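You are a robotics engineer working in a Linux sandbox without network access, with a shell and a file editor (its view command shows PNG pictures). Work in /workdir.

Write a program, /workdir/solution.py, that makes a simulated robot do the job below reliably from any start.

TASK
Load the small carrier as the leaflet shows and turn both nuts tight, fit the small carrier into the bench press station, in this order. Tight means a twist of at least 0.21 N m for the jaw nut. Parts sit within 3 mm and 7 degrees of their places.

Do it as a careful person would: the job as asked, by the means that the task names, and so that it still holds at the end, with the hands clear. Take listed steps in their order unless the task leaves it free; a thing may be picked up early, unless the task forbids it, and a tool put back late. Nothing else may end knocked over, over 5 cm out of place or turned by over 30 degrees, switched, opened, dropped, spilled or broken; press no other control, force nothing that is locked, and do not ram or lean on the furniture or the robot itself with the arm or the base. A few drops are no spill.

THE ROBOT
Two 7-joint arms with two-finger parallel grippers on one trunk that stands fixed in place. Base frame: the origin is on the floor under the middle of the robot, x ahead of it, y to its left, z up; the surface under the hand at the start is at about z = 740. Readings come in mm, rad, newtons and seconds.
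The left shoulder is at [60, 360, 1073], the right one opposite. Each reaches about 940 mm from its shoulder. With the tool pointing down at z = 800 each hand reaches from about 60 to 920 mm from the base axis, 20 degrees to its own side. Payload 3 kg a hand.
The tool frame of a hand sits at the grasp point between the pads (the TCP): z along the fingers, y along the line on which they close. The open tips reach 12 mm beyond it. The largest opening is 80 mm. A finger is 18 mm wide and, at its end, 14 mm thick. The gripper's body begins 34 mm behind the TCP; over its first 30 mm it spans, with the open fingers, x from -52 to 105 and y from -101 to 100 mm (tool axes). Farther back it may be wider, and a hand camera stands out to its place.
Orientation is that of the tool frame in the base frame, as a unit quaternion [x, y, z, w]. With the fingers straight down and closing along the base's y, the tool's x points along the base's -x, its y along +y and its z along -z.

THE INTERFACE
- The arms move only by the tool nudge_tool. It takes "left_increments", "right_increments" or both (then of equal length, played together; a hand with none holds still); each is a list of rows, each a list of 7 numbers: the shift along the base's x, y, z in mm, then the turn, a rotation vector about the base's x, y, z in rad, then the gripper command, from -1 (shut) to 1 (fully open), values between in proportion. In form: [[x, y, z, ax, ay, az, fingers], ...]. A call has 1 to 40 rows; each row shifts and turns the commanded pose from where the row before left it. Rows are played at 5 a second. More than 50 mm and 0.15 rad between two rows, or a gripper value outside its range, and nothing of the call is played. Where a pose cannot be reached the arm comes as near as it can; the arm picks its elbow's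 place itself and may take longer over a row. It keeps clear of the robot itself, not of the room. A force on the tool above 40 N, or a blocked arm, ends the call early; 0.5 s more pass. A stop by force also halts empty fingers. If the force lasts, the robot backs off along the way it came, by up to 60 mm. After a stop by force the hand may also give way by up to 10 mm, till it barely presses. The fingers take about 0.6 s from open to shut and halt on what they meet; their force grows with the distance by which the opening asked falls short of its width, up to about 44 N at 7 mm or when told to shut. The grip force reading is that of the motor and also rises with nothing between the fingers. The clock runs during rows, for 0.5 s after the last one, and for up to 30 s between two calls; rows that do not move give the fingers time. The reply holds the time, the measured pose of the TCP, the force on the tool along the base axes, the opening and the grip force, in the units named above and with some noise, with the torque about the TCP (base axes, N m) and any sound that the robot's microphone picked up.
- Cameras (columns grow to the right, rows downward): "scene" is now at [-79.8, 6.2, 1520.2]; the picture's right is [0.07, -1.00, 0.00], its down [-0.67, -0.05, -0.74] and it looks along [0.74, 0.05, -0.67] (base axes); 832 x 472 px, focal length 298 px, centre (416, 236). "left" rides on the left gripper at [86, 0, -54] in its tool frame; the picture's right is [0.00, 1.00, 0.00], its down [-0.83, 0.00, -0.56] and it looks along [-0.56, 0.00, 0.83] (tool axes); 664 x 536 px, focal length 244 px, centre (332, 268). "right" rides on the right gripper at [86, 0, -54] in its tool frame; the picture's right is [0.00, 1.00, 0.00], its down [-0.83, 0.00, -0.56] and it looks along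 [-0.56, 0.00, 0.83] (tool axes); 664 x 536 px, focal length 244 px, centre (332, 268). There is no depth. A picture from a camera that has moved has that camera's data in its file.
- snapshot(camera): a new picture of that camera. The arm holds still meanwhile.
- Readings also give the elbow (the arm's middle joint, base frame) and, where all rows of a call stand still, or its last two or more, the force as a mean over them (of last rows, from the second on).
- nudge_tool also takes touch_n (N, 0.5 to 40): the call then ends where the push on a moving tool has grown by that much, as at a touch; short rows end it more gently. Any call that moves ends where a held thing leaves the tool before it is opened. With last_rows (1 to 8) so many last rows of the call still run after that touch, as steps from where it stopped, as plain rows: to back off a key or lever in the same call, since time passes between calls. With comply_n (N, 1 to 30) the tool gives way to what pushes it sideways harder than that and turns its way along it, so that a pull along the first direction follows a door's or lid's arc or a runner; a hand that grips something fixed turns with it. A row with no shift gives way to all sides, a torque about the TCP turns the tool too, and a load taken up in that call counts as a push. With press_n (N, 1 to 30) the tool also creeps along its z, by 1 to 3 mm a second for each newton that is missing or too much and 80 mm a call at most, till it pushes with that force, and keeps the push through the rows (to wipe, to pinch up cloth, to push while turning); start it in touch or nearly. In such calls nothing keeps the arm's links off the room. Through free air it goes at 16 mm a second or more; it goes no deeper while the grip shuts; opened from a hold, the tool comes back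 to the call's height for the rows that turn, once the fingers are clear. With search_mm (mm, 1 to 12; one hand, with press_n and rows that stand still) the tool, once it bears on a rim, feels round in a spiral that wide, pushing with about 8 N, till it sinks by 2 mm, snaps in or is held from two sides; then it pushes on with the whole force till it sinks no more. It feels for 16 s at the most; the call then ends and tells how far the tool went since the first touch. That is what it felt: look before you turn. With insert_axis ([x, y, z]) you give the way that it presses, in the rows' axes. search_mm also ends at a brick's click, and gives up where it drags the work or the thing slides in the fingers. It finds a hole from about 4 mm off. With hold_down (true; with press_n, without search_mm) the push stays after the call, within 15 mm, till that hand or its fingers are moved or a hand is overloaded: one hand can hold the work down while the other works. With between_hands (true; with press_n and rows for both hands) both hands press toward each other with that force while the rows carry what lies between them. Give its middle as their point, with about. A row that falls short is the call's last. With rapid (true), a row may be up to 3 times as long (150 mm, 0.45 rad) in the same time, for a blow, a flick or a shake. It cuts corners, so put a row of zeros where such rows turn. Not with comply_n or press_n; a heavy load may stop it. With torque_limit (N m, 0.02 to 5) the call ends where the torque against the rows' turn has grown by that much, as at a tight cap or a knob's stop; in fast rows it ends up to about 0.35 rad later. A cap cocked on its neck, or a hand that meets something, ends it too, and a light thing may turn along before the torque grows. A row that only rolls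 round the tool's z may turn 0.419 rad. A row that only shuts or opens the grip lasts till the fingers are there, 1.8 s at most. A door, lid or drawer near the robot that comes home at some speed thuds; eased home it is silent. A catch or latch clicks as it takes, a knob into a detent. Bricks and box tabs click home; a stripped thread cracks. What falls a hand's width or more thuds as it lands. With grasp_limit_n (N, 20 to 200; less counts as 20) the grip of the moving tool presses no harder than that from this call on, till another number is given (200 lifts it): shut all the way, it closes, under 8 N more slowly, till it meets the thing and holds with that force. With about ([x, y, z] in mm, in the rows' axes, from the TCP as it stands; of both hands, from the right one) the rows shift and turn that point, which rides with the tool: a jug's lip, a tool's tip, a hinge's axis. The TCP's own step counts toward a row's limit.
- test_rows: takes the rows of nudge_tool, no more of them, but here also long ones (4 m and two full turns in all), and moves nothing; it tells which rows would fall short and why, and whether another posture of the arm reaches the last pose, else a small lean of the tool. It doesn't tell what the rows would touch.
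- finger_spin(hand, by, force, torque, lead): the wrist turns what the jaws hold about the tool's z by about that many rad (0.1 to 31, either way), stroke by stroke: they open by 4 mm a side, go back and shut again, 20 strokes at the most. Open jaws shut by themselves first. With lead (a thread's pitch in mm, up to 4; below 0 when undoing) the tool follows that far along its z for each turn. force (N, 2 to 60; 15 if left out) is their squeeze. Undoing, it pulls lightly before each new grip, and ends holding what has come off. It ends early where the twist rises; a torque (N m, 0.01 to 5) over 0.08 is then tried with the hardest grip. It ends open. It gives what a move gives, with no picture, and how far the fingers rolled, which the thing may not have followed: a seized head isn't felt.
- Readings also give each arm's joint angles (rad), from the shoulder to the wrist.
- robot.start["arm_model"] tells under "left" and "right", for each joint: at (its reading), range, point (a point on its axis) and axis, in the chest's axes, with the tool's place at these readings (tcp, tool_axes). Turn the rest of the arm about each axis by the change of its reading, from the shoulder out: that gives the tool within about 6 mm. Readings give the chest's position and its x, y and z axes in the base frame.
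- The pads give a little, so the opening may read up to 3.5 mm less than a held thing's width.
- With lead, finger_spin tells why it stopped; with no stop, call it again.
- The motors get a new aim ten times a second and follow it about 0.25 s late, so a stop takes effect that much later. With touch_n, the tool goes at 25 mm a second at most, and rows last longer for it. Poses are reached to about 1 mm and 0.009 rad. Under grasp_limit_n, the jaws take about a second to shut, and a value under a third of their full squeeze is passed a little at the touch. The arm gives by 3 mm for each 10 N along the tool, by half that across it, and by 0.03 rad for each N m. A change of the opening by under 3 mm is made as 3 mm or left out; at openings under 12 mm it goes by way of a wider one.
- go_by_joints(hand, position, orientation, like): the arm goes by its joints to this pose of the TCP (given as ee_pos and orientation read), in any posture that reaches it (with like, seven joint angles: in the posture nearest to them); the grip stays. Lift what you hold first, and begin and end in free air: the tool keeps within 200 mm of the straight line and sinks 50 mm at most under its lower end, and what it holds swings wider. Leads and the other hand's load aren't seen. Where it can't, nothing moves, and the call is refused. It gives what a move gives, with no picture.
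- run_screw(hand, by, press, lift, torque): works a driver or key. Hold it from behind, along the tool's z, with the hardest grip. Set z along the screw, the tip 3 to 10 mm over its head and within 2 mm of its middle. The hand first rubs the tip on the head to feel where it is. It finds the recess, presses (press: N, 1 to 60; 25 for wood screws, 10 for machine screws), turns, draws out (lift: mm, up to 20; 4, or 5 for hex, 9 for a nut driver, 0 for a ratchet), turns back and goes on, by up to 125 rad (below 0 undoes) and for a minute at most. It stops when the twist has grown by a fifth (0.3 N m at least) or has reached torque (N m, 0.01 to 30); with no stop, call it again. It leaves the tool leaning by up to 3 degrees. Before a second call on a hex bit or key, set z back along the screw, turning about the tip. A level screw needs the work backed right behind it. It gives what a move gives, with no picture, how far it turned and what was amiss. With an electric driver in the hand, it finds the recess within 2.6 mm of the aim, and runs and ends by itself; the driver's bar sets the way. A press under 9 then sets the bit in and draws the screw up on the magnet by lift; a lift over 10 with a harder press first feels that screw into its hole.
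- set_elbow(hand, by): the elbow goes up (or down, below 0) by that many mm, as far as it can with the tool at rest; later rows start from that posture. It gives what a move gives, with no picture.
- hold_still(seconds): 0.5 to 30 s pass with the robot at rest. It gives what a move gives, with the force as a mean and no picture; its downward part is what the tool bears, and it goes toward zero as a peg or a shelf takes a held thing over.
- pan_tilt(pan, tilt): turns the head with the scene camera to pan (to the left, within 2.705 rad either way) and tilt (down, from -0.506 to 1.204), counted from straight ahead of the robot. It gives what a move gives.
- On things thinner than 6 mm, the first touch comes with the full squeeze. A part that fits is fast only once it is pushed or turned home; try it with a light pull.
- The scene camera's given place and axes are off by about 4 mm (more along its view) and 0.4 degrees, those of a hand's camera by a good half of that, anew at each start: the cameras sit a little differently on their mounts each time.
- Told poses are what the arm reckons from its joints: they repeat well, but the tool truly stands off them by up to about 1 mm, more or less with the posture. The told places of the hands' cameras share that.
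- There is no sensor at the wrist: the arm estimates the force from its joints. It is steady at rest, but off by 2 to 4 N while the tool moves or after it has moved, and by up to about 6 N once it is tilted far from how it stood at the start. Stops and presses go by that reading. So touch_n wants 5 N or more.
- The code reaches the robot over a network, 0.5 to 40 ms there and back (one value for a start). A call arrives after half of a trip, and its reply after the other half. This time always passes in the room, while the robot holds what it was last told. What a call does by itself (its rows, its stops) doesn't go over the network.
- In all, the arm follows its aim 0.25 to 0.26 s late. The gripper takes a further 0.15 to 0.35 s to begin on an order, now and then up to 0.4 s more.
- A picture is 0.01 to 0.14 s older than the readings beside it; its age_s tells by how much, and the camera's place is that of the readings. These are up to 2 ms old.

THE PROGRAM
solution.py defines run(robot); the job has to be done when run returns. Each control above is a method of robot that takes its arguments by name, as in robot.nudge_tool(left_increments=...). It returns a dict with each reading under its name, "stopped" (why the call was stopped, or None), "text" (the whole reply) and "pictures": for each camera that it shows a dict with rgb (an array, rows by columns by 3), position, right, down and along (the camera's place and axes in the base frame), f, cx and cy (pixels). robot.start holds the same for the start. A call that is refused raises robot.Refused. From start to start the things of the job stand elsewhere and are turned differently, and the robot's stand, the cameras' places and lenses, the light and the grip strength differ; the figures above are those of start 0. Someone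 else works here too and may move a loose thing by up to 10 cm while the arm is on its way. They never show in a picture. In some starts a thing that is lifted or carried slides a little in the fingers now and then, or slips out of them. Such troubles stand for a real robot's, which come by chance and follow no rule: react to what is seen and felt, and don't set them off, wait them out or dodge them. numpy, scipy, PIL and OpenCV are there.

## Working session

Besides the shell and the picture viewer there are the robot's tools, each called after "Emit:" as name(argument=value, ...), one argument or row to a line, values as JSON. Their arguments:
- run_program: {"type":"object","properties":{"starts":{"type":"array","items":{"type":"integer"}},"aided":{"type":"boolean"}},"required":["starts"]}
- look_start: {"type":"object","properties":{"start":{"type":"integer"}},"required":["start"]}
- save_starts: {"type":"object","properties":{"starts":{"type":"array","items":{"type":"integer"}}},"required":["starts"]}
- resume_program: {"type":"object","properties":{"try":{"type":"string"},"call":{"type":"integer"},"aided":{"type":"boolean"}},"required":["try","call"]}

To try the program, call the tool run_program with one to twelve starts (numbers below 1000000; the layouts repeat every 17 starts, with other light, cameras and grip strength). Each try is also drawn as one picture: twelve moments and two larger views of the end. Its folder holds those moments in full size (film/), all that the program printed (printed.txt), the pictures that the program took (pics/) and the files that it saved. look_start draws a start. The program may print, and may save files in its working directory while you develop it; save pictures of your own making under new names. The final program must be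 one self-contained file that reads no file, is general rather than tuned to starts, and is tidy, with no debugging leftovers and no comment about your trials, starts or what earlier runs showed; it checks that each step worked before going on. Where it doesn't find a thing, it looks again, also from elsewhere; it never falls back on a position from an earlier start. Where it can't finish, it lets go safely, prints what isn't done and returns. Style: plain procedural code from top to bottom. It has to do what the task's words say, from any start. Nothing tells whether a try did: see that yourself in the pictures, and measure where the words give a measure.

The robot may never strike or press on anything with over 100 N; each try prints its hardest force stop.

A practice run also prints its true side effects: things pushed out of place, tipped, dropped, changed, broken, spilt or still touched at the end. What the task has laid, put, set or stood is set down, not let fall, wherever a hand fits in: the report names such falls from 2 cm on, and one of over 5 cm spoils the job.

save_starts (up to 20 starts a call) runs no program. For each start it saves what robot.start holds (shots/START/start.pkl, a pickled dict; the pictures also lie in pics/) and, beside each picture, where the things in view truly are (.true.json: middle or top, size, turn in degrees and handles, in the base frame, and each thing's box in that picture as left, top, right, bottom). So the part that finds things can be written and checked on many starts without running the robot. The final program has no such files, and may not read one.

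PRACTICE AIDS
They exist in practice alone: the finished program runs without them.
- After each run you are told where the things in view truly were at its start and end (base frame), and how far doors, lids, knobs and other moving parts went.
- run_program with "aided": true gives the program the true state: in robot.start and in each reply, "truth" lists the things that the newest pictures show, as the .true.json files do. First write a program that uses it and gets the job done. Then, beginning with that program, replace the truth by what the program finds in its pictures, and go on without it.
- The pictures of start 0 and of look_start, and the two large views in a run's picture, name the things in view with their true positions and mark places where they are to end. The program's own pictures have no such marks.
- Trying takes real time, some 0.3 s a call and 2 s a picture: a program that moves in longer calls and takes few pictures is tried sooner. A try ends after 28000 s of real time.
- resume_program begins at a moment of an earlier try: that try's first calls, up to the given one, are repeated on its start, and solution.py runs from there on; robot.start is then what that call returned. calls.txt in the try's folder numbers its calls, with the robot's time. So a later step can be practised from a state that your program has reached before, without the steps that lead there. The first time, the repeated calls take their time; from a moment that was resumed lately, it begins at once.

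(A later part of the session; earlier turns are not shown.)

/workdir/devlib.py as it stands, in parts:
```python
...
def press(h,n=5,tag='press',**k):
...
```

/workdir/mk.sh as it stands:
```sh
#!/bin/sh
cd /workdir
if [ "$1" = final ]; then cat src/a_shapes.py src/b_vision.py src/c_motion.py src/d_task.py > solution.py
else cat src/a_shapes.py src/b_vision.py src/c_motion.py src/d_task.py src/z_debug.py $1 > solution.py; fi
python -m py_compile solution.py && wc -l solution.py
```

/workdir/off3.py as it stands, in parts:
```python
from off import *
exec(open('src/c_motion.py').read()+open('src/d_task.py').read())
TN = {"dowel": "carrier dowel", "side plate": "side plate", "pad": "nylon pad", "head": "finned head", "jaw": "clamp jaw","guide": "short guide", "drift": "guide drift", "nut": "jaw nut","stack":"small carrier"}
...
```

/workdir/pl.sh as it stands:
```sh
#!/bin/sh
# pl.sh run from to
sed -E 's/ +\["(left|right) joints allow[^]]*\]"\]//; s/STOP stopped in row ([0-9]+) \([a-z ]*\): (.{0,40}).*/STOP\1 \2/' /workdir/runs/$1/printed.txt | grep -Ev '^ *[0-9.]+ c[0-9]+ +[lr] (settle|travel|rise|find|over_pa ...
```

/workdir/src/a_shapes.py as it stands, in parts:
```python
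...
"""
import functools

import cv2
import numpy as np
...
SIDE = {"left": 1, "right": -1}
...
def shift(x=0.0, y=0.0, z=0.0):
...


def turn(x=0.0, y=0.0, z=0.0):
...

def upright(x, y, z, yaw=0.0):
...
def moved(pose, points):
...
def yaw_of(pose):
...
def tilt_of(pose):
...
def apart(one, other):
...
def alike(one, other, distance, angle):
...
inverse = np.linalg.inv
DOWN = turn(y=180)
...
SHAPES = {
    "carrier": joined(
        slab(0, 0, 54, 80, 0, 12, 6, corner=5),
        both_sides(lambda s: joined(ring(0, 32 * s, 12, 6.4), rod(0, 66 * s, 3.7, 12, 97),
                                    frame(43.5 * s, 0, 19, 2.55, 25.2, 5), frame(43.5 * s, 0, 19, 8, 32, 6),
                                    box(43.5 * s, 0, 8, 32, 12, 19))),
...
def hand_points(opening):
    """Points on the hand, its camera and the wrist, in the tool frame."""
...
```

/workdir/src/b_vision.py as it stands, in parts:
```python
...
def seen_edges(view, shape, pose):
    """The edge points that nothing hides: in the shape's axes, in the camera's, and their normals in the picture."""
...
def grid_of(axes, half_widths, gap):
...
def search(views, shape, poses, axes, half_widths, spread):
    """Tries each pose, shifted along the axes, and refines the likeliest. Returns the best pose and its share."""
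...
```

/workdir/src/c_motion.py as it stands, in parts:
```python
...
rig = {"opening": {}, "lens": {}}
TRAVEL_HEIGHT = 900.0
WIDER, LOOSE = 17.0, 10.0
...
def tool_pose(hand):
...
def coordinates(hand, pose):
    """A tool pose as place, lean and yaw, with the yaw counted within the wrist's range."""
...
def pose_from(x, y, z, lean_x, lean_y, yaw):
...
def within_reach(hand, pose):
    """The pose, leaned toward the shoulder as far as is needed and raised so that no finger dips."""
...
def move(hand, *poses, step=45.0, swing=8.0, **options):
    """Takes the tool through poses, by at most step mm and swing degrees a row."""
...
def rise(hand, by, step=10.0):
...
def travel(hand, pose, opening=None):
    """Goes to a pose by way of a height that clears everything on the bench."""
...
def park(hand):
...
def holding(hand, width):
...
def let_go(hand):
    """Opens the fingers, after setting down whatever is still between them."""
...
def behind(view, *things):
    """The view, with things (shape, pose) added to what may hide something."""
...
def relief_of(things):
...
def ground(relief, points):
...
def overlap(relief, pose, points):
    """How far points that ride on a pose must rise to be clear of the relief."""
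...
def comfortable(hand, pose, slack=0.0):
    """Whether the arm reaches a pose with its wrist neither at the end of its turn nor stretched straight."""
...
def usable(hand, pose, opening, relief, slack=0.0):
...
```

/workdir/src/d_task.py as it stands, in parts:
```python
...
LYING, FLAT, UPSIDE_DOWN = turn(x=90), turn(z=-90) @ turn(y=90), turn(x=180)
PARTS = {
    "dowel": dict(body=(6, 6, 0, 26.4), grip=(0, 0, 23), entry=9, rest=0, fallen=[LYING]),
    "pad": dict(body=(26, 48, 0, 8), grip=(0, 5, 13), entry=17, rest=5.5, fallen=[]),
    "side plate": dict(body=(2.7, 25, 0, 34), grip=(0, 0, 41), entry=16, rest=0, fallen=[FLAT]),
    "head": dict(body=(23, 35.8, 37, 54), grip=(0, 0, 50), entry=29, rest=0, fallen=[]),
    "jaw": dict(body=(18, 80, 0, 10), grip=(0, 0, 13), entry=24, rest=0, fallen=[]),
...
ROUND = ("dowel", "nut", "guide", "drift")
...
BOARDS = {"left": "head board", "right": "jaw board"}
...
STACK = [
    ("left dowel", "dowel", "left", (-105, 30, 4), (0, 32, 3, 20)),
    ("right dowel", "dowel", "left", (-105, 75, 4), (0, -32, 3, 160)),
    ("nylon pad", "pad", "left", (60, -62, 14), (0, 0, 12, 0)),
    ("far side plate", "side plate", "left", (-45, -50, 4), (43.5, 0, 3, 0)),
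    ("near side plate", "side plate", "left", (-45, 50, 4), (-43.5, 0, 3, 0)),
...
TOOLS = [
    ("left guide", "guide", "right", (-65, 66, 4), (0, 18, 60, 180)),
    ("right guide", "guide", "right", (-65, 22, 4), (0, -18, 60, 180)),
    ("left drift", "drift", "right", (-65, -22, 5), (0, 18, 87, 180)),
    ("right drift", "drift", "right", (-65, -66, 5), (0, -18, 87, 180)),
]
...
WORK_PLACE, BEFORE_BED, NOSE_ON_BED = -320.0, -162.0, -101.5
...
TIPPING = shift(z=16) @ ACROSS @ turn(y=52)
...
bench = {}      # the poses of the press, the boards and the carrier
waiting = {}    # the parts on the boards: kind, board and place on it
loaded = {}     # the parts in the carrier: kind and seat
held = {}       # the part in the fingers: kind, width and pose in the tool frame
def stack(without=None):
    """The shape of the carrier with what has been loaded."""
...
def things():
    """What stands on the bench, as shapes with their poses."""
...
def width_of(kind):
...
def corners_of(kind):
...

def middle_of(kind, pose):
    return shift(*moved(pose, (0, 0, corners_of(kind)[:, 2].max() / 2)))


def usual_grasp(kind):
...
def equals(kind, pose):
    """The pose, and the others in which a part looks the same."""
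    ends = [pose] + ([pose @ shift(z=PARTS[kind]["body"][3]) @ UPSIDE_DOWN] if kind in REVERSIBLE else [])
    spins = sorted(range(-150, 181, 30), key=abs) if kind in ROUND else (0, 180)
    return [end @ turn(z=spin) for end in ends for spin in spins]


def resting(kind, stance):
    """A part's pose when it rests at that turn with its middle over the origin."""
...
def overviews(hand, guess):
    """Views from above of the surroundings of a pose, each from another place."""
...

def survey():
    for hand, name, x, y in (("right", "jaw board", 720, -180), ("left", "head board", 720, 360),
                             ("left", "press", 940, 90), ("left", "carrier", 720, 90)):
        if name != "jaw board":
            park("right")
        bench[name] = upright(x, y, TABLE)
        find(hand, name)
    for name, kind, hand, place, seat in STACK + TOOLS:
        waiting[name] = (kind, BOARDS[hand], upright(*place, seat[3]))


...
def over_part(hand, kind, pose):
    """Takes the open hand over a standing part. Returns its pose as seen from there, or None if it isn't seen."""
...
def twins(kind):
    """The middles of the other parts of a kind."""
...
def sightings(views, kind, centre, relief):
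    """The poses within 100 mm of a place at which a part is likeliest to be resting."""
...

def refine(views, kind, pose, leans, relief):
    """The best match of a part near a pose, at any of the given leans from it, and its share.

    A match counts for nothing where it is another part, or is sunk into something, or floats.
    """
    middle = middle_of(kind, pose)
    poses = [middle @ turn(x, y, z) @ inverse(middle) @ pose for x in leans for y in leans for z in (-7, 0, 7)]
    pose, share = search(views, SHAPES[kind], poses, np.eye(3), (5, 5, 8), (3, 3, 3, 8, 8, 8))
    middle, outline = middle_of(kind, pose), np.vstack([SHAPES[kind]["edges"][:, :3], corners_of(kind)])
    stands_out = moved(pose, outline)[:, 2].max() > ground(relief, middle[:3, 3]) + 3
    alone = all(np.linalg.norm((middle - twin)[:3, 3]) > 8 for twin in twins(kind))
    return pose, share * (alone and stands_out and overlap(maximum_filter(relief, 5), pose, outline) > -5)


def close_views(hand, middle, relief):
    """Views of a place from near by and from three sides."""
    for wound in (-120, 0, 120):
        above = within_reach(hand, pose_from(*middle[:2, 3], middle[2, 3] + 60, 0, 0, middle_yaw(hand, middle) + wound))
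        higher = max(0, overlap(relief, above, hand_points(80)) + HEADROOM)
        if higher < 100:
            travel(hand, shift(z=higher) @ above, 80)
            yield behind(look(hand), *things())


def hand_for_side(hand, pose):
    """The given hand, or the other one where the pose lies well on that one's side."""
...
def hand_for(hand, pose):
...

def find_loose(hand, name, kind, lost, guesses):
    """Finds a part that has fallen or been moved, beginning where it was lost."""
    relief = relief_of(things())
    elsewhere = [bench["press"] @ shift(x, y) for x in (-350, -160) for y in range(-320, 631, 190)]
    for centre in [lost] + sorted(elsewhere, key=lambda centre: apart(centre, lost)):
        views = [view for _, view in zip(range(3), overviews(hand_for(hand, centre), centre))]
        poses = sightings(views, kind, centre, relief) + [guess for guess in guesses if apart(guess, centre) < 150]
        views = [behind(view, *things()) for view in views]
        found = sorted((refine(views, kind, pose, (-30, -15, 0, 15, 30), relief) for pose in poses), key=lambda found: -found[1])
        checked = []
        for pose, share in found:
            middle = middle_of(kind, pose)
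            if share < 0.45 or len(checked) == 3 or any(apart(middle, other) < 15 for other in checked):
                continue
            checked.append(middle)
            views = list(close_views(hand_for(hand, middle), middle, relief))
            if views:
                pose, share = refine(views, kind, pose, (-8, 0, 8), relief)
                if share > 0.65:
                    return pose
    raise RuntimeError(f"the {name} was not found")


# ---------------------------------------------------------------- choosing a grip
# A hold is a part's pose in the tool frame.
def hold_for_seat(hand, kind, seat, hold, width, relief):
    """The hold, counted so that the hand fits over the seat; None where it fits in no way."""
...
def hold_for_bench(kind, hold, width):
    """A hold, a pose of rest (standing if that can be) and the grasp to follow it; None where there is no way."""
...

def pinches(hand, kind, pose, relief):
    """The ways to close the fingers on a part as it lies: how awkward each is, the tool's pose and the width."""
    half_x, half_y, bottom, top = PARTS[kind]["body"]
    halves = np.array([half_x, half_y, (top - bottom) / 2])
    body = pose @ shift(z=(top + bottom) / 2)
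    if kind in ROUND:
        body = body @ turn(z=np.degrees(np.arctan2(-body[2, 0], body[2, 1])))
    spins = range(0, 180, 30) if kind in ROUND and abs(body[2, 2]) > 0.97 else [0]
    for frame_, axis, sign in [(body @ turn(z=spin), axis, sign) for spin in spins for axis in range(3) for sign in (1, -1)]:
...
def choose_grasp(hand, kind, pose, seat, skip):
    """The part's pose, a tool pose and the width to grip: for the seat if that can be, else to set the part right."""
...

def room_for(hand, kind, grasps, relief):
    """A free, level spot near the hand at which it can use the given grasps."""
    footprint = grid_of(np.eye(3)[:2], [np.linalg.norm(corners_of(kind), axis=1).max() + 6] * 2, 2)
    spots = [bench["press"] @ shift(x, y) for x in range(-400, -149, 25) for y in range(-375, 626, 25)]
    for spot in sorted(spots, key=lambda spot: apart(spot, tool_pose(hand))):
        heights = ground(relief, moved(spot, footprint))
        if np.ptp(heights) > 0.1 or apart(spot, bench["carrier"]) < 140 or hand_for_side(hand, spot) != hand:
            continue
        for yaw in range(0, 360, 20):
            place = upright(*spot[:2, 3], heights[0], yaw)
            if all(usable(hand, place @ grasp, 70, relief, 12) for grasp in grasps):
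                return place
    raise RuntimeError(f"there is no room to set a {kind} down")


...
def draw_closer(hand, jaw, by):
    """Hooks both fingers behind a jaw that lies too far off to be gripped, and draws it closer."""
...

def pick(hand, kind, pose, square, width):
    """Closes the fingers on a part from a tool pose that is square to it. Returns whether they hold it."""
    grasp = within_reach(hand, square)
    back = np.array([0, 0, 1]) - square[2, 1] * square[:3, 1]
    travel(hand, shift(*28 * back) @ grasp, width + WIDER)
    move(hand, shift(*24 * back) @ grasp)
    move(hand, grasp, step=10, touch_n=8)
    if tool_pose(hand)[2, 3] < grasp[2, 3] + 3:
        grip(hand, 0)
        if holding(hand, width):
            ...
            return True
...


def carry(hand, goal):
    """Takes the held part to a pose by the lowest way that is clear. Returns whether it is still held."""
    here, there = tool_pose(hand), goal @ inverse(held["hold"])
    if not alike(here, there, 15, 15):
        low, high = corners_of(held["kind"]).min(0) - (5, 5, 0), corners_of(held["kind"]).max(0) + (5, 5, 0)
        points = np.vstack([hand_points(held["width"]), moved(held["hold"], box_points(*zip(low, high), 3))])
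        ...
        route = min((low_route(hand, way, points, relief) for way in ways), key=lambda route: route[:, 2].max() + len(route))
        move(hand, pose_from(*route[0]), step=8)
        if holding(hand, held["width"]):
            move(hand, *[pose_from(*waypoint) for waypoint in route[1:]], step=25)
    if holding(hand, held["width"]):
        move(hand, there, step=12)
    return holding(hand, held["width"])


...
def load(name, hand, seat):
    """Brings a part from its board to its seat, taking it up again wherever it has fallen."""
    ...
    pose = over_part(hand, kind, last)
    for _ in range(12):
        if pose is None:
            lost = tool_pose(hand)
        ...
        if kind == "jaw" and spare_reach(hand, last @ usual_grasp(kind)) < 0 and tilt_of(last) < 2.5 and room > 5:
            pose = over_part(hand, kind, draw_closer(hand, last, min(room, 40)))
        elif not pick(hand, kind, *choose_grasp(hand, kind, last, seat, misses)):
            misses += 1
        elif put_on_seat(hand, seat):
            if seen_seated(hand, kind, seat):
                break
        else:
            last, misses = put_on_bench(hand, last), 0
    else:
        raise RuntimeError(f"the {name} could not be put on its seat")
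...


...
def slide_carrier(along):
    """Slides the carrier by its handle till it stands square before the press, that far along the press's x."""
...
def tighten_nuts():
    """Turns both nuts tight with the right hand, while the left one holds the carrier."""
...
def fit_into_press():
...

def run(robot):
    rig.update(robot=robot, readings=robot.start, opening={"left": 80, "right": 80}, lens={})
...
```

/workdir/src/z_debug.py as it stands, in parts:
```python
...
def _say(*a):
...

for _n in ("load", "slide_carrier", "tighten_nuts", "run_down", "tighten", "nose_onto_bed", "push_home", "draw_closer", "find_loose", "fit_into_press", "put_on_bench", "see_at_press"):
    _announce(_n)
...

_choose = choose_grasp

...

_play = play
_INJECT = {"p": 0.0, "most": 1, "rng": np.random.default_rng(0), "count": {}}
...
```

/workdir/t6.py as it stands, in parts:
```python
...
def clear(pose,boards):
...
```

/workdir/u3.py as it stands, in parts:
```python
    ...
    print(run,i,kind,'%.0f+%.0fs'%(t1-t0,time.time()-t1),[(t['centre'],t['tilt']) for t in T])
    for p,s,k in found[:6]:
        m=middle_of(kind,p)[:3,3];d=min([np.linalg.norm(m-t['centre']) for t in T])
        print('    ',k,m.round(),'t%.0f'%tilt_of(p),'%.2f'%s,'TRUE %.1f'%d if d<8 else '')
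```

```bash
cd /workdir && python - <<'EOF'
s=open('src/d_task.py').read()
old=s[s.index("def refine(views"):s.index("def close_views")]
new='''def refine(views, kind, pose, leans, relief):
    """The best match of a part near a pose, at any of the given leans from it, and its share.

    A match counts for less where much of it is hidden, and for nothing where it is another part, is sunk or floats.
    """
    shape, middle = SHAPES[kind], middle_of(kind, pose)
    poses = [middle @ turn(x, y, z) @ inverse(middle) @ pose for x in leans for y in leans for z in (-7, 0, 7)]
    pose, share = search(views, shape, poses, np.eye(3), (5, 5, 8), (3, 3, 3, 8, 8, 8))
    middle, outline = middle_of(kind, pose), np.vstack([shape["edges"][:, :3], corners_of(kind)])
    if (any(np.linalg.norm((middle - twin)[:3, 3]) < 8 for twin in twins(kind))
            or moved(pose, outline)[:, 2].max() < ground(relief, middle[:3, 3]) + 3
            or overlap(maximum_filter(relief, 5), pose, outline) < -5):
        return pose, 0.0
    in_sight = sum(len(seen_edges(view, shape, pose)[0]) for view in views)
    in_all = sum(len(seen_edges(dict(view, solids=[]), shape, pose)[0]) for view in views)
    return pose, share * min(1, in_sight / (0.6 * in_all + 1))


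'''
s=s.replace(old,new)
open('src/d_task.py','w').write(s)
s=open('u3.py').read()
s=s.replace("    for p,s,k in found[:6]:\n        m=middle_of(kind,p)[:3,3]","    shown=[]\n    for p,s,k in found:\n        m=middle_of(kind,p)[:3,3]\n        if s<0.35 or any(np.linalg.norm(m-o)<10 for o in shown): continue\n        shown.append(m);fr=sum(len(seen_edges(v,SHAPES[kind],p)[0]) for v in views)/sum(len(seen_edges(dict(v,solids=[]),SHAPES[kind],p)[0]) for v in views)")
s=s.replace("'%.2f'%s,","'%.2f'%s,'vis %.2f'%fr,")
open('u3.py','w').write(s)
EOF
(OMP_NUM_THREADS=1 python u3.py 0 > /tmp/o0 &  OMP_NUM_THREADS=1 python u3.py 1 > /tmp/o1; wait); cat /tmp/o0 /tmp/o1 | cut -c1-100
```

```text
025_start1 0 dowel 2+9s [([652.0, 483.0, 757.0], 0), ([582.0, 273.0, 753.0], 0)]
     0 [582. 273. 753.] t3 0.85 vis 1.00 TRUE 0.5
     6 [587. 280. 741.] t103 0.46 vis 0.96 
025_start1 2 dowel 2+9s [([574.0, 49.0, 746.0], 90), ([640.0, 123.0, 756.0], 0)]
     3 [575.  49. 745.] t83 0.79 vis 0.86 TRUE 1.2
     10 [681. 165. 748.] t50 0.63 vis 0.53 
     7 [681. 111. 756.] t99 0.62 vis 0.63 
     9 [559.  91. 773.] t79 0.50 vis 0.34 
025_start25 1 dowel 2+8s [([641.0, 122.0, 756.0], 0)]
     13 [628. 397. 751.] t30 0.56 vis 0.43 
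025_start34 1 pad 2+15s [([798.0, 269.0, 758.0], 17)]
     4 [797. 270. 758.] t17 0.87 vis 0.90 TRUE 1.1
     7 [912. 155. 768.] t2 0.57 vis 0.63 
     6 [886. 147. 763.] t36 0.42 vis 0.42 
025_start34 3 side plate 5+12s [([561.0, 342.0, 742.0], 90), ([684.0, 92.0, 766.0], 0)]
     0 [560. 342. 743.] t91 0.86 vis 1.00 TRUE 1.0
025_start34 13 jaw 3+17s [([738.0, -82.0, 762.0], 13)]
     3 [737. -83. 761.] t13 0.98 vis 0.96 TRUE 2.0
     9 [ 738. -118.  769.] t13 0.52 vis 0.95 
     8 [735. -48. 753.] t11 0.49 vis 0.99 
     5 [734. -84. 746.] t4 0.48 vis 0.69 
     6 [723. -82. 740.] t19 0.42 vis 0.72 
025_start34 15 guide 2+10s [([675.0, -137.0, 764.0], 0), ([675.0, -181.0, 764.0], 0)]
     9 [ 672. -138.  764.] t2 0.83 vis 0.78 TRUE 3.2
     0 [ 659. -136.  771.] t67 0.57 vis 1.00 
     2 [ 675. -126.  754.] t61 0.48 vis 0.74 
     8 [ 660. -180.  753.] t74 0.48 vis 0.36 
025_start1 1 dowel 2+9s [([574.0, 49.0, 746.0], 90), ([640.0, 123.0, 756.0], 0)]
     1 [575.  49. 745.] t77 0.68 vis 0.92 TRUE 1.6
     12 [503.  90. 773.] t85 0.46 vis 0.35 
025_start25 0 dowel 2+8s [([615.0, 440.0, 757.0], 0), ([628.0, 397.0, 757.0], 0)]
     1 [628. 397. 756.] t8 0.92 vis 0.71 TRUE 0.8
     9 [700. 350. 754.] t71 0.36 vis 0.31 
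025_start34 0 dowel 2+9s [([657.0, 482.0, 757.0], 0), ([670.0, 385.0, 767.0], 0)]
     0 [669. 385. 767.] t3 0.82 vis 1.00 TRUE 0.7
     7 [787. 417. 794.] t113 0.41 vis 0.75 
025_start34 2 side plate 5+12s [([627.0, 333.0, 756.0], 90), ([684.0, 92.0, 766.0], 0)]
     1 [626. 334. 758.] t88 0.81 vis 1.00 TRUE 2.6
     9 [631. 340. 748.] t79 0.45 vis 0.82 
025_start34 12 side plate 5+11s [([561.0, 341.0, 763.0], 0), ([684.0, 92.0, 766.0], 0)]
     1 [560. 342. 764.] t0 0.79 vis 1.00 TRUE 1.5
     3 [632. 308. 746.] t119 0.68 vis 0.66 
     9 [635. 422. 758.] t108 0.47 vis 0.62 
025_start34 14 nut 6+14s [([735.0, -163.0, 765.0], 0), ([704.0, -112.0, 765.0], 0)]
     9 [ 703. -113.  764.] t1 0.98 vis 1.00 TRUE 1.5
025_start36 0 pad 3+14s [([662.0, 89.0, 769.0], 14)]
     11 [661.  90. 770.] t14 0.93 vis 0.99 TRUE 1.9
     3 [612. 122. 747.] t11 0.47 vis 0.46 
     6 [629.  16. 740.] t29 0.44 vis 0.49 
     7 [536. 102. 767.] t17 0.44 vis 0.77 
     8 [612.  58. 744.] t9 0.41 vis 0.31 
```

```bash
cd /workdir && ./pl.sh 025_start34 218 545 | grep -v "refine\|truly\|== find_loose\|#.* find " | cut -c1-200
```

```text
 375.9 c218      grasp [ 632.7  333.6  766.6    0.1    0.  -179.9] in part [-10.9   0.   17.1] z [ 1.  0. -0.] y [ 0.  1. -0.] w 50.0 skip 0
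 388.1 c221    l pick {'touch_n': 8} [632.2 332.9 766.5] F [-0.7, -0.3, 2.2] Tz 0.32 w 66.8 0.2  
 389.9 c222    l pick {} [632.1 333.4 766.4] F [-0.6, -0.8, 2.5] Tz 0.01 w 49.0 42.4  
 389.9 c222 == put_on_bench left
 396.1 c227   #227 see_hold side plate (561.3 364.0 756.6 y-89.9 t89.9) share 0.77 | true-est [ -0.3 -23. ] z [755.0, 760.0] yaw 90.0 tilt 90
 396.1 c227   #227 see_hold side plate (561.2 363.6 756.2 y-90.1 t89.6) share 0.79 | true-est [ -0.2 -22.6] z [755.0, 760.0] yaw 90.0 tilt 90
 398.7 c230    sunk err [ 0.5  0.5 -0.4 -0.  -0.5 -0.2]
 399.9 c231    l let_go {'touch_n': 6} [561.2 347.2 752.8] F [-1.5, -0.2, 4.6] Tz 0.16 w 49.0 42.2 STOP  the force on the tool changed by as much as  
 401.0 c232    l let_go {} [561.2 347.3 752.8] F [-1.7, -0.4, 4.2] Tz 0.16 w 59.1 0.0  
 450.5 c254      grasp [ 561.2  347.8  752.7   -0.2    0.  -180.4] in part [-10.7   0.   17. ] z [ 1. -0. -0.] y [ 0. -0.  1.] w 34.0 skip 0
 462.9 c257    l pick {'touch_n': 8} [562.  348.1 756.9] F [-1.3, 0.1, 2.7] Tz 0.07 w 51.1 0.3 STOP  the force on the tool changed by as much as  
 520.8 c279      grasp [ 561.1  347.8  752.7   -0.1    0.  -180.5] in part [-10.7  -0.   17. ] z [ 1.  0. -0.] y [ 0. -0.  1.] w 34.0 skip 1
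 532.8 c282    l pick {'touch_n': 8} [561.3 348.4 757.2] F [0.0, 1.3, 2.3] Tz 0.09 w 51.1 0.0 STOP  the force on the tool changed by as much as  
 590.6 c304      grasp [ 561.6  347.9  752.8   -0.3    0.  -180.4] in part [-10.7  -0.   17. ] z [1. 0. 0.] y [0. 0. 1.] w 34.0 skip 2
 602.9 c307    l pick {'touch_n': 8} [561.6 348.3 757. ] F [-1.0, 1.1, 3.4] Tz -0.02 w 50.8 0.0 STOP  the force on the tool changed by as much as  
 659.4 c329      grasp [561.6 347.9 752.8  -0.3   0.   -0.3] in part [-10.7  -0.   17. ] z [ 1.  0. -0.] y [ 0.  0. -1.] w 34.0 skip 3
 667.1 c332    l pick {'touch_n': 8} [561.7 347.9 757.3] F [0.4, 1.2, 1.1] Tz 0.18 w 51.1 0.1 STOP  the force on the tool changed by as much as  
 719.0 c354      grasp [561.7 342.9 752.6   0.    0.  -90.3] in part [-10.4   0.   22. ] z [ 1.  0. -0.] y [0. 1. 0.] w 50.0 skip 4
 729.0 c357    l pick {'touch_n': 8} [561.3 342.9 753.5] F [-0.5, 0.0, 2.7] Tz 0.12 w 66.8 0.1  
 730.8 c358    l pick {} [561.2 342.9 753.7] F [-0.5, -0.3, 2.8] Tz 0.18 w 49.0 42.0  
 730.8 c358 == put_on_bench left
 732.7 c361   #361 see_hold side plate (560.3 363.6 756.1 y-90.7 t89.8) share 0.73 | true-est [ -0.3 -22.6] z [754.0, 759.0] yaw 90.0 tilt 90
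 732.7 c361   #361 see_hold side plate (560.4 363.2 755.6 y-90.9 t89.5) share 0.73 | true-est [ -0.4 -22.2] z [754.0, 759.0] yaw 90.0 tilt 90
 735.4 c364    sunk err [ 0.4  0.   0.4 -0.2  0.  -0. ]
 736.7 c365    l let_go {'touch_n': 6} [561.2 341.5 753.6] F [-0.5, 1.1, 2.1] Tz 0.26 w 49.0 41.9 STOP  the force on the tool changed by as much as  
 738.0 c366    l let_go {} [561.1 341.5 753.7] F [-0.5, 1.0, 2.2] Tz 0.27 w 59.1 0.0  
 793.9 c388      grasp [560.7 346.3 752.8  -0.    0.2 -89.7] in part [-10.7  -0.   17.1] z [ 1. -0. -0.] y [-0.  1.  0.] w 50.0 skip 0
 803.4 c391    l pick {'touch_n': 8} [560.3 345.1 752.4] F [-1.5, 0.0, -0.6] Tz 0.01 w 66.8 0.1  
 805.3 c392    l pick {} [560.2 345.2 752.5] F [-1.7, -0.1, -0.5] Tz 0.12 w 49.0 42.4  
 805.3 c392 == put_on_bench left
 807.2 c395   #395 see_hold side plate (561.3 363.9 756.7 y-89.4 t89.9) share 0.74 | true-est [ -0.3 -22.9] z [754.0, 760.0] yaw 90.0 tilt 90
 807.2 c395   #395 see_hold side plate (561.1 362.7 755.7 y-89.2 t89.2) share 0.74 | true-est [ -0.1 -21.7] z [754.0, 760.0] yaw 90.0 tilt 90
 809.7 c398    sunk err [-0.5 -0.4  0.2 -0.3 -0.1  0.4]
 810.8 c399    l let_go {'touch_n': 6} [560.2 345.4 752.6] F [0.8, 0.9, 0.5] Tz 0.0 w 49.0 41.7  
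 812.0 c400    l let_go {} [560.2 345.4 752.6] F [0.5, 1.0, 0.7] Tz 0.01 w 59.1 0.0  
 865.0 c422      grasp [ 560.   346.4  752.6   -0.1   -0.  -179.6] in part [-10.5  -0.   17. ] z [ 1.  0. -0.] y [-0.  0.  1.] w 34.0 skip 0
 877.1 c425    l pick {'touch_n': 8} [560.4 346.9 756.8] F [-1.0, -0.2, 2.2] Tz 0.13 w 51.1 0.5 STOP  the force on the tool changed by as much as  
 933.5 c447      grasp [560.6 345.9 752.8  -0.    0.2 -89.7] in part [-10.4   0.   17.1] z [ 1.  0. -0.] y [-0.  1. -0.] w 50.0 skip 1
 943.6 c450    l pick {'touch_n': 8} [560.7 345.5 752.4] F [-0.5, 0.7, 3.2] Tz 0.17 w 66.8 0.0  
 945.5 c451    l pick {} [561.2 345.5 752.5] F [-0.6, 0.9, 5.1] Tz 0.08 w 49.0 41.6  
 945.5 c451 == put_on_bench left
 947.4 c454   #454 see_hold side plate (560.3 363.7 756.2 y-90.3 t90.5) share 0.76 | true-est [ -0.3 -22.7] z [754.0, 759.0] yaw 90.0 tilt 90
 947.4 c454   #454 see_hold side plate (560.2 362.8 755.4 y-89.9 t90.1) share 0.78 | true-est [ -0.2 -21.8] z [754.0, 759.0] yaw 90.0 tilt 90
 950.0 c457    sunk err [ 0.4  0.1 -0.4 -0.1  0.1 -0.1]
 950.9 c458    l let_go {'touch_n': 6} [561.  347.2 752.5] F [-1.0, 0.3, 2.0] Tz 0.06 w 49.0 41.7  
 952.2 c459    l let_go {} [561.  347.5 752.3] F [-1.5, 1.6, 6.1] Tz 0.19 w 58.8 0.1  
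1004.0 c481      grasp [560.8 340.1 756.   52.    0.1 -90. ] in part [-13.6   0.   24.5] z [ 0.6  0.  -0.8] y [-0.  1. -0.] w 50.0 skip 0
1013.7 c484    l pick {'touch_n': 8} [560.6 340.6 755.4] F [1.4, -1.0, 0.7] Tz 0.35 w 66.8 0.1  
1015.6 c485    l pick {} [560.7 340.3 755.3] F [0.7, -1.5, 0.2] Tz 0.27 w 49.3 42.1  
1015.6 c485 == put_on_bench left
1024.5 c490   #490 see_hold side plate (560.4 341.4 754.2 y40.1 t0.1) share 0.72 | true-est [-0.4 -0.4] z [754.0, 800.0] yaw 220.0 tilt 1
1024.5 c490   #490 see_hold side plate (559.8 341.0 754.2 y40.0 t1.4) share 0.71 | true-est [0.2 0. ] z [754.0, 800.0] yaw 220.0 tilt 1
1027.1 c493    sunk err [ 0.4  0.5 -0.2  0.4 -0.4 -0. ]
1028.4 c494    l let_go {'touch_n': 6} [550.8 332.8 764.6] F [-2.2, 0.0, 2.1] Tz 0.2 w 49.0 41.5 STOP  the force on the tool changed by as much as  
1029.7 c495    l let_go {} [550.8 332.8 764.6] F [-2.3, 0.4, 1.8] Tz 0.2 w 59.1 0.1  
1089.8 c520    l pick {'touch_n': 8} [560.1 341.7 780.6] F [-1.1, -0.4, 1.3] Tz 0.07 w 22.4 0.1  
1091.1 c521    l pick {} [560.2 341.7 780.7] F [-0.9, -0.3, 1.6] Tz 0.08 w 4.5 42.0  
1097.0 c526   #526 see_hold side plate (595.5 91.7 769.8 y-0.1 t0.7) share 0.89 | true-est [0.5 0.3] z [770.0, 816.0] yaw 180.0 tilt 0
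1097.0 c526   #526 see_hold side plate (595.4 90.6 769.5 y-0.2 t1.3) share 0.92 | true-est [0.6 1.4] z [770.0, 816.0] yaw 180.0 tilt 0
1097.0 c526   #526 follow_carrier stack (640.6 92.9 740.2 y0.6 t0.1) share 0.71 | true-est [ 0.  -0.3] z [740.0, 838.0] yaw 0.0 tilt 0
1099.8 c529    sunk err [-1.1 -0.6  0.1 -0.3 -0.2 -0.4]
1101.8 c530    l insert {'touch_n': 7} [596.9  93.3 783.7] F [0.4, 1.0, 5.7] Tz 0.21 w 4.5 42.3  
1103.5 c531    l put_on_seat {} [596.8  93.3 783.7] F [0.9, 0.0, 1.4] Tz 0.26 w 15.4 0.0  
1105.8 c534   #534 follow_carrier stack (640.9 92.9 740.3 y0.6 t0.2) share 0.70 | true-est [-0.3 -0.3] z [740.0, 838.0] yaw 0.0 tilt 0
1105.8 c534   #534 seen_seated side plate (596.8 92.6 743.6 y0.5 t0.8) share 0.90 | true-est [ 0.2 -0.6] z [743.0, 789.0] yaw 180.0 tilt 0
1105.8 c534 == load finned head left
1111.6 c537   #537 over_part head (820.9 456.6 754.5 y-4.4 t0.0) share 0.91 | true-est [ 0.1 -0.6] z [754.0, 808.0] yaw -5.0 tilt 0
1114.8 c540    l pick {'touch_n': 8} [820.6 456.2 804.5] F [0.3, 0.0, 0.3] Tz 0.24 w 63.3 0.0  
1116.4 c541    l pick {} [820.7 456.2 804.6] F [1.1, -1.3, 0.6] Tz 0.04 w 45.8 42.7  
Traceback (most recent call last):
  File "solution.py", line 1141, in load
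    elif not pick(hand, kind, *choose_grasp(hand, kind, last, seat, misses)):
                               ~~~~~~~~~~~~^^^^^^^^^^^^^^^^^^^^^^^^^^^^^^^^
  File "solution.py", line 1495, in choose_grasp
    out = _choose(hand, kind, pose, seat, skip)
  File "solution.py", line 956, in choose_grasp
    raise RuntimeError(f"a {kind} lies where the fingers can't get at it")
RuntimeError: a guide lies where the fingers can't get at it
```

```bash
cd /workdir && cp -r src old/src_v2 && python - <<'EOF'
s=open('src/d_task.py').read()
def swap(a,b,new):
    global s
    s=s[:s.index(a)]+new+s[s.index(b):]
def rep(a,b):
    global s
    assert s.count(a)==1,(a,s.count(a))
    s=s.replace(a,b)

rep('''def middle_of(kind, pose):
    return shift(*moved(pose, (0, 0, corners_of(kind)[:, 2].max() / 2)))
''','''def outline_of(kind):
    return np.vstack([SHAPES[kind]["edges"][:, :3], corners_of(kind)])


def length_of(kind):
    return corners_of(kind)[:, 2].max()


def middle_of(kind, pose):
    return shift(*moved(pose, (0, 0, length_of(kind) / 2)))
''')
rep('''pose @ shift(z=PARTS[kind]["body"][3]) @ UPSIDE_DOWN''','''pose @ shift(z=length_of(kind)) @ UPSIDE_DOWN''')
rep('''middle_of(kind, pose), np.vstack([shape["edges"][:, :3], corners_of(kind)])''','''middle_of(kind, pose), outline_of(kind)''')

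swap('def find_loose','# ---------------------------------------------------------------- choosing a grip','''def find_loose(hand, name, kind, lost, guesses):
    """Finds a part that has fallen or been moved, beginning where it was lost."""
    relief = relief_of(things())
    elsewhere = [bench["press"] @ shift(x, y) for x in (-350, -160) for y in range(-320, 631, 190)]
    for centre in [lost] + sorted(elsewhere, key=lambda centre: apart(centre, lost)):
        views = [view for _, view in zip(range(3), overviews(hand_for(hand, centre), centre))]
        poses = sightings(views, kind, centre, relief) + [guess for guess in guesses if apart(guess, centre) < 150]
        views = [behind(view, *things()) for view in views]
        found = [refine(views, kind, pose, (-30, -15, 0, 15, 30), relief) for pose in poses]
        checked = []
        for pose, far_share in sorted(found, key=lambda match: -match[1]):
            middle = middle_of(kind, pose)
            if far_share < 0.5 or len(checked) == 3 or any(apart(middle, other) < 15 for other in checked):
                continue
            checked.append(middle)
            views = list(close_views(hand_for(hand, middle), middle, relief))
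            pose, share = refine(views, kind, pose, (-8, 0, 8), relief) if views else (pose, 0)
            if share > 0.6 and share + far_share > 1.32:
                sunk = overlap(relief, pose, outline_of(kind))
                return shift(z=sunk) @ pose if abs(sunk) < 2 else pose
    raise RuntimeError(f"the {name} was not found")


''')

swap('def pinches','def room_for','''def pinch_faces(kind, pose):
    """Where a part can be pinched: the line of closing, the width, and points midway between the two faces."""
    half_x, half_y, bottom, top = PARTS[kind]["body"]
    halves, body = np.array([half_x, half_y, (top - bottom) / 2]), pose @ shift(z=(top + bottom) / 2)
    if kind in ROUND:
        body = body @ turn(z=np.degrees(np.arctan2(-body[2, 0], body[2, 1])))
        sides = [(body @ turn(z=spin), 0, halves * (0, 0, 1)) for spin in range(0, 180 if abs(body[2, 2]) > 0.97 else 1, 30)]
    else:
        sides = [(body, 0, halves * (0, 1, 1)), (body, 1, halves * (1, 0, 1))]
    ends = (middle_of(kind, pose) @ shift(*-pose[:3, 3]) @ pose, 2, np.minimum(halves, 2.5 if kind in ROUND else 13) * (1, 1, 0))
    for place, axis, spans in sides + [ends]:
        width = (2 * half_x, 2 * half_y, length_of(kind))[axis]
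        if abs(place[2, axis]) < 0.65 and width < 80 - WIDER:
            for sign in (1, -1):
                yield sign * place[:3, axis], width, moved(place, grid_of(np.eye(3), spans, 1.5))


def pinches(hand, kind, pose, relief):
    """The ways to close the fingers on a part as it lies: how awkward each is, the tool's pose and the width."""
    for closing, width, face in pinch_faces(kind, pose):
        sideways = np.cross(closing, (0, 0, -1)) / np.linalg.norm(closing[:2])
        square = shift(*face.mean(0))
        square[:3, :3] = np.stack([sideways, closing, np.cross(sideways, closing)], 1)
        for lean in (0, 18, -18, 35, -35, 44, 52):
            for aside in range(-25, 26, 5):
                tool = square @ shift(aside) @ turn(y=lean) @ shift(z=-3)
                if not comfortable(hand, tool, 5):
                    continue
                tool = tool @ shift(z=min(0, 29 + moved(inverse(tool) @ pose, corners_of(kind))[:, 2].min()))
                higher = max(0, overlap(relief, tool, hand_points(width + WIDER)) + 0.3)
                tool = shift(*square[:3, 2] * higher / square[2, 2]) @ tool
                x, _, z = moved(inverse(tool), face).T
                bite = np.min([9 - abs(x), 11.5 - z, z + 4], axis=0).max()
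                if bite > 2:
                    yield abs(lean) / 20 + abs(x.mean()) / 5 - min(bite, 6) + 3 * (width != width_of(kind)), tool, width


def grasps_for(hand, kind, pose, seat):
    """The grasps of a part, the handiest first, each as the part's pose, the tool's pose and the width.

    Those that lead straight to the seat come before those that only serve to set the part right.
    """
    relief = relief_of(things())
    if tilt_of(pose) < 2.5:
        pose = upright(*pose[:3, 3], yaw_of(pose))
    for same in equals(kind, pose):
        tool = same @ usual_grasp(kind)
        if tilt_of(same) < 30 and usable(hand, within_reach(hand, tool), width_of(kind) + WIDER, relief):
            yield same, tool, width_of(kind)
            break
    choices, offered = [], []
    for awkward, tool, width in pinches(hand, kind, pose, maximum_filter(relief, 5)):
        hold = inverse(tool) @ pose
        on_bench = hold_for_bench(kind, hold, width)
        if hold_for_seat(hand, kind, seat, hold, width, relief) is not None:
            choices.append((awkward, tool, width))
        elif on_bench is not None:
            choices.append((awkward + (50 if on_bench[2] is TIPPING else 5), tool, width))
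    for _, tool, width in sorted(choices, key=lambda choice: choice[0]):
        if not any(alike(tool, other, 60, 25) for other in offered):
            offered.append(tool)
            yield pose, tool, width


''')

rep('''def pick(hand, kind, pose, square, width):''','''def drag_clear(hand, kind, pose):
    """Sets the shut fingers on a part that they can't get round, and drags it toward open ground."""
    relief, middle = relief_of(things()), middle_of(kind, pose)
    surroundings = maximum_filter(relief, 41)

    def crowding(way):
        there = shift(*way) @ pose
        bumps = [overlap(relief, shift(*way * share) @ pose, outline_of(kind)) for share in (0.25, 0.5, 0.75, 1)]
        near_edge = max(0, -400 - (inverse(bench["press"]) @ there)[0, 3])
        return 10 * np.maximum(bumps, 1).sum() + ground(surroundings, moved(there, outline_of(kind))).mean() + near_edge

    way = min((moved(turn(z=angle), (30, 0, 0)) for angle in range(0, 360, 20)), key=crowding)
    for aside in sorted(grid_of(np.eye(3)[:2], (8, 12), 4), key=np.linalg.norm):
        for yaw in range(0, 360, 20):
            tool = middle @ turn(z=yaw) @ shift(*aside[:2], 14) @ DOWN
            if all(usable(hand, shift(*way * share) @ tool, 0, relief) for share in (0, 0.5, 1)):
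                travel(hand, shift(z=length_of(kind) / 2 + 15) @ tool, 2)
                if not move(hand, tool, step=3, touch_n=5):
                    pressed = shift(z=-1.5) @ tool_pose(hand)
                    move(hand, pressed, shift(*way) @ pressed, step=3, touch_n=20)
                rise(hand, 35)
                return
    raise RuntimeError(f"a {kind} lies where the fingers can't get at it")


def pick(hand, kind, pose, square, width):''')

rep('''        move(hand, pose_from(*route[0]), step=8)
        if holding(hand, held["width"]):
            move(hand, *[pose_from(*waypoint) for waypoint in route[1:]], step=25)
    if holding(hand, held["width"]):
        move(hand, there, step=12)
    return holding(hand, held["width"])
''','''        stages = [([pose_from(*route[0])], 8), ([pose_from(*waypoint) for waypoint in route[1:]], 25)] + stages
    return all(move(hand, *poses, step=step) and holding(hand, held["width"]) for poses, step in stages)
''')
rep('''    here, there = tool_pose(hand), goal @ inverse(held["hold"])
''','''    here, there = tool_pose(hand), goal @ inverse(held["hold"])
    stages = [([there], 12)]
''')
rep('"""Takes the held part to a pose by the lowest way that is clear. Returns whether it is still held."""','"""Takes the held part to a pose by the lowest way that is clear. Returns whether it got there."""')

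rep('''            pose = over_part(hand, kind, draw_closer(hand, last, min(room, 40)))
        elif not pick(hand, kind, *choose_grasp(hand, kind, last, seat, misses)):
            misses += 1
''','''            pose = over_part(hand, kind, draw_closer(hand, last, min(room, 40)))
            continue
        grasp = next(itertools.islice(grasps_for(hand, kind, last, seat), misses // 2, 2), None)
        if grasp is None:
            drag_clear(hand, kind, last)
            misses = 0
        elif not pick(hand, kind, *grasp):
            misses += 1
''')
rep("    for _ in range(12):\n        if pose is None:","    for _ in range(14):\n        if pose is None:")

swap('def run(robot)','    survey()\n    slide_carrier(WORK_PLACE)\n    for name','@@')
s=s[:s.index('@@')]+'''def wind_up():
    """Lets go of whatever is still held and takes both hands clear."""
    for hand in SIDE:
        if tool_pose(hand)[2, 3] < TRAVEL_HEIGHT or rig["opening"][hand] == 0:
            let_go(hand)
    for hand in SIDE:
        park(hand)


def run(robot):
    rig.update(robot=robot, readings=robot.start, opening={"left": 80, "right": 80}, lens={})
    for record in (bench, waiting, loaded, held):
        record.clear()
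    left_to_do = ["loading the stack", "tightening the nuts", "loading the guides and drifts", "fitting into the press"]
    try:
        survey()
        slide_carrier(WORK_PLACE)
        for name, _, hand, _, seat in STACK:
            load(name, hand, upright(*seat))
        left_to_do.pop(0)
        tighten_nuts()
        left_to_do.pop(0)
        for name, _, hand, _, seat in TOOLS:
            load(name, hand, upright(*seat))
        left_to_do.pop(0)
        fit_into_press()
        park("left")
        print("Done: the carrier is loaded, its nuts are tight and it stands in the press.")
    except (RuntimeError, robot.Refused) as trouble:
        print(f"Stopped: {trouble}. Not done: {', '.join(left_to_do)}.")
        wind_up()
'''
open('src/d_task.py','w').write(s)
s=open('src/a_shapes.py').read()
rep("import functools\n","import functools\nimport itertools\n")
open('src/a_shapes.py','w').write(s)
s=open('src/z_debug.py').read()
swap('_choose = choose_grasp','_play = play','''_pick = pick


def pick(hand, kind, pose, square, width):
    grasp = inverse(pose) @ square
    if not alike(grasp, usual_grasp(kind), 0.1, 0.1) or tilt_of(pose) > 1:
        _say("     grasp", coordinates(hand, square), "in part", grasp[:3, 3], "z", grasp[:3, 2], "y", grasp[:3, 1], "w", width)
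    return _pick(hand, kind, pose, square, width)


''')
rep('"put_on_bench", "see_at_press")','"put_on_bench", "see_at_press", "drag_clear", "wind_up")')
open('src/z_debug.py','w').write(s)
EOF
./mk.sh
cat > u4.py <<'EOF'
# how often is there a grasp for a part lying at a random place
from off3 import *
import sys,collections
rng=np.random.default_rng(int(sys.argv[1]))
L,S,G=pickle.load(open('runs/025_start34/log.pkl','rb'))
ALL=STACK+TOOLS
for idx in eval(sys.argv[2]):
    name,kind,hand,home,seat=ALL[idx];bench.update(G[0]['bench']);loaded.clear();waiting.clear()
    for n,k,h,p,st in ALL[:idx]: loaded[n]=(k,upright(*st))
    for n,k,h,p,st in ALL[idx+1:]: waiting[n]=(k,BOARDS[h],upright(*p,st[3]))
    relief=relief_of(things());a=(bench[BOARDS[hand]]@shift(*home))[:2,3];b=(bench['carrier']@shift(*seat[:3]))[:2,3]
    for stance in [np.eye(4)]+PARTS[kind]['fallen']:
        C=collections.Counter();t0=time.time();bad=[]
        while sum(C.values())<25:
            xy=a+(b-a)*rng.uniform(0,1.1)+rng.normal(0,22,2);z=ground(relief,np.array([*xy,0]))
            pose=upright(*xy,z,rng.uniform(0,360) if stance[2,2]<.9 else rng.normal(0,30))@resting(kind,stance)
            if overlap(relief,pose,outline_of(kind))>0.5 or z>765: continue
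            h=hand_for_side(hand,pose)
            g=next(grasps_for(h,kind,pose,upright(*seat)),None)
            if g is None: C['none']+=1;bad.append(((inverse(bench['carrier'])@pose)[:3,3]).round());continue
            hold=inverse(g[1])@g[0]
            if hold_for_seat(h,kind,upright(*seat),hold,g[2],relief) is not None: C['seat']+=1
            else: C['lay' if hold_for_bench(kind,hold,g[2])[2] is TIPPING else 'stand']+=1
        print(name,'t%.0f'%tilt_of(stance),dict(C),'%.0fs'%(time.time()-t0),*bad[:4],flush=True)
EOF
(OMP_NUM_THREADS=1 python u4.py 0 "[1,2,4,5,6]" > /tmp/o0 2>&1 &  OMP_NUM_THREADS=1 python u4.py 1 "[8,10,12]" > /tmp/o1 2>&1; wait); cat /tmp/o0 /tmp/o1 | cut -c1-200
```

```text
1605 solution.py
right dowel t0 {'seat': 23, 'stand': 2} 6s
right dowel t90 {'none': 11, 'lay': 13, 'stand': 1} 6s [27.  1. 18.] [12.  6. 18.] [  4. -56.  18.] [-10. -65.  18.]
nylon pad t0 {'seat': 21, 'none': 4} 0s [114. 136.   0.] [108. 222.  14.] [91. 76.  0.] [107.  85.   0.]
near side plate t0 {'seat': 25} 0s
near side plate t90 {'lay': 20, 'stand': 1, 'none': 4} 5s [-44.  92.   3.] [ -3. 125.   3.] [ 45. 253.  17.] [ 10. 212.  17.]
finned head t0 {'seat': 25} 0s
clamp jaw t0 {'seat': 21, 'none': 4} 1s [  96. -117.    0.] [ 128. -171.    0.] [  70. -108.    0.] [ 88. -56.   0.]
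right nut t0 {'seat': 21, 'none': 4} 2s [   4. -103.    0.] [-34. -66.  12.] [ 20. -98.   0.] [  3. -97.   0.]
right nut t90 {'lay': 21, 'none': 1, 'seat': 3} 5s [  48. -188.   15.]
right nut t38 {'none': 9, 'seat': 16} 2s [  56. -163.    5.] [  40. -168.    5.] [  78. -185.    5.] [  58. -179.    5.]
right nut t180 {'none': 24, 'lay': 1} 12s [  49. -139.   15.] [  23. -154.   15.] [  89. -202.   33.] [  57. -133.   15.]
right guide t0 {'seat': 23, 'none': 2} 3s [ 11. -88.  -1.] [ 29. -78.  11.]
right guide t90 {'none': 6, 'lay': 16, 'seat': 3} 8s [ -25. -120.    6.] [ -3. -85.   6.] [ 28. -97.   6.] [  11. -135.    6.]
right drift t0 {'seat': 23, 'none': 2} 2s [-26. -76.  12.] [ 40. -68.  12.]
right drift t90 {'lay': 13, 'none': 6, 'seat': 6} 6s [   2. -119.    8.] [ 22. -97.   8.] [  12. -108.    8.] [ 42. -92.  20.]
right drift t180 {'none': 25} 14s [  24. -220.   51.] [  -9. -221.   33.] [  45. -283.   51.] [   4. -105.   33.]
```

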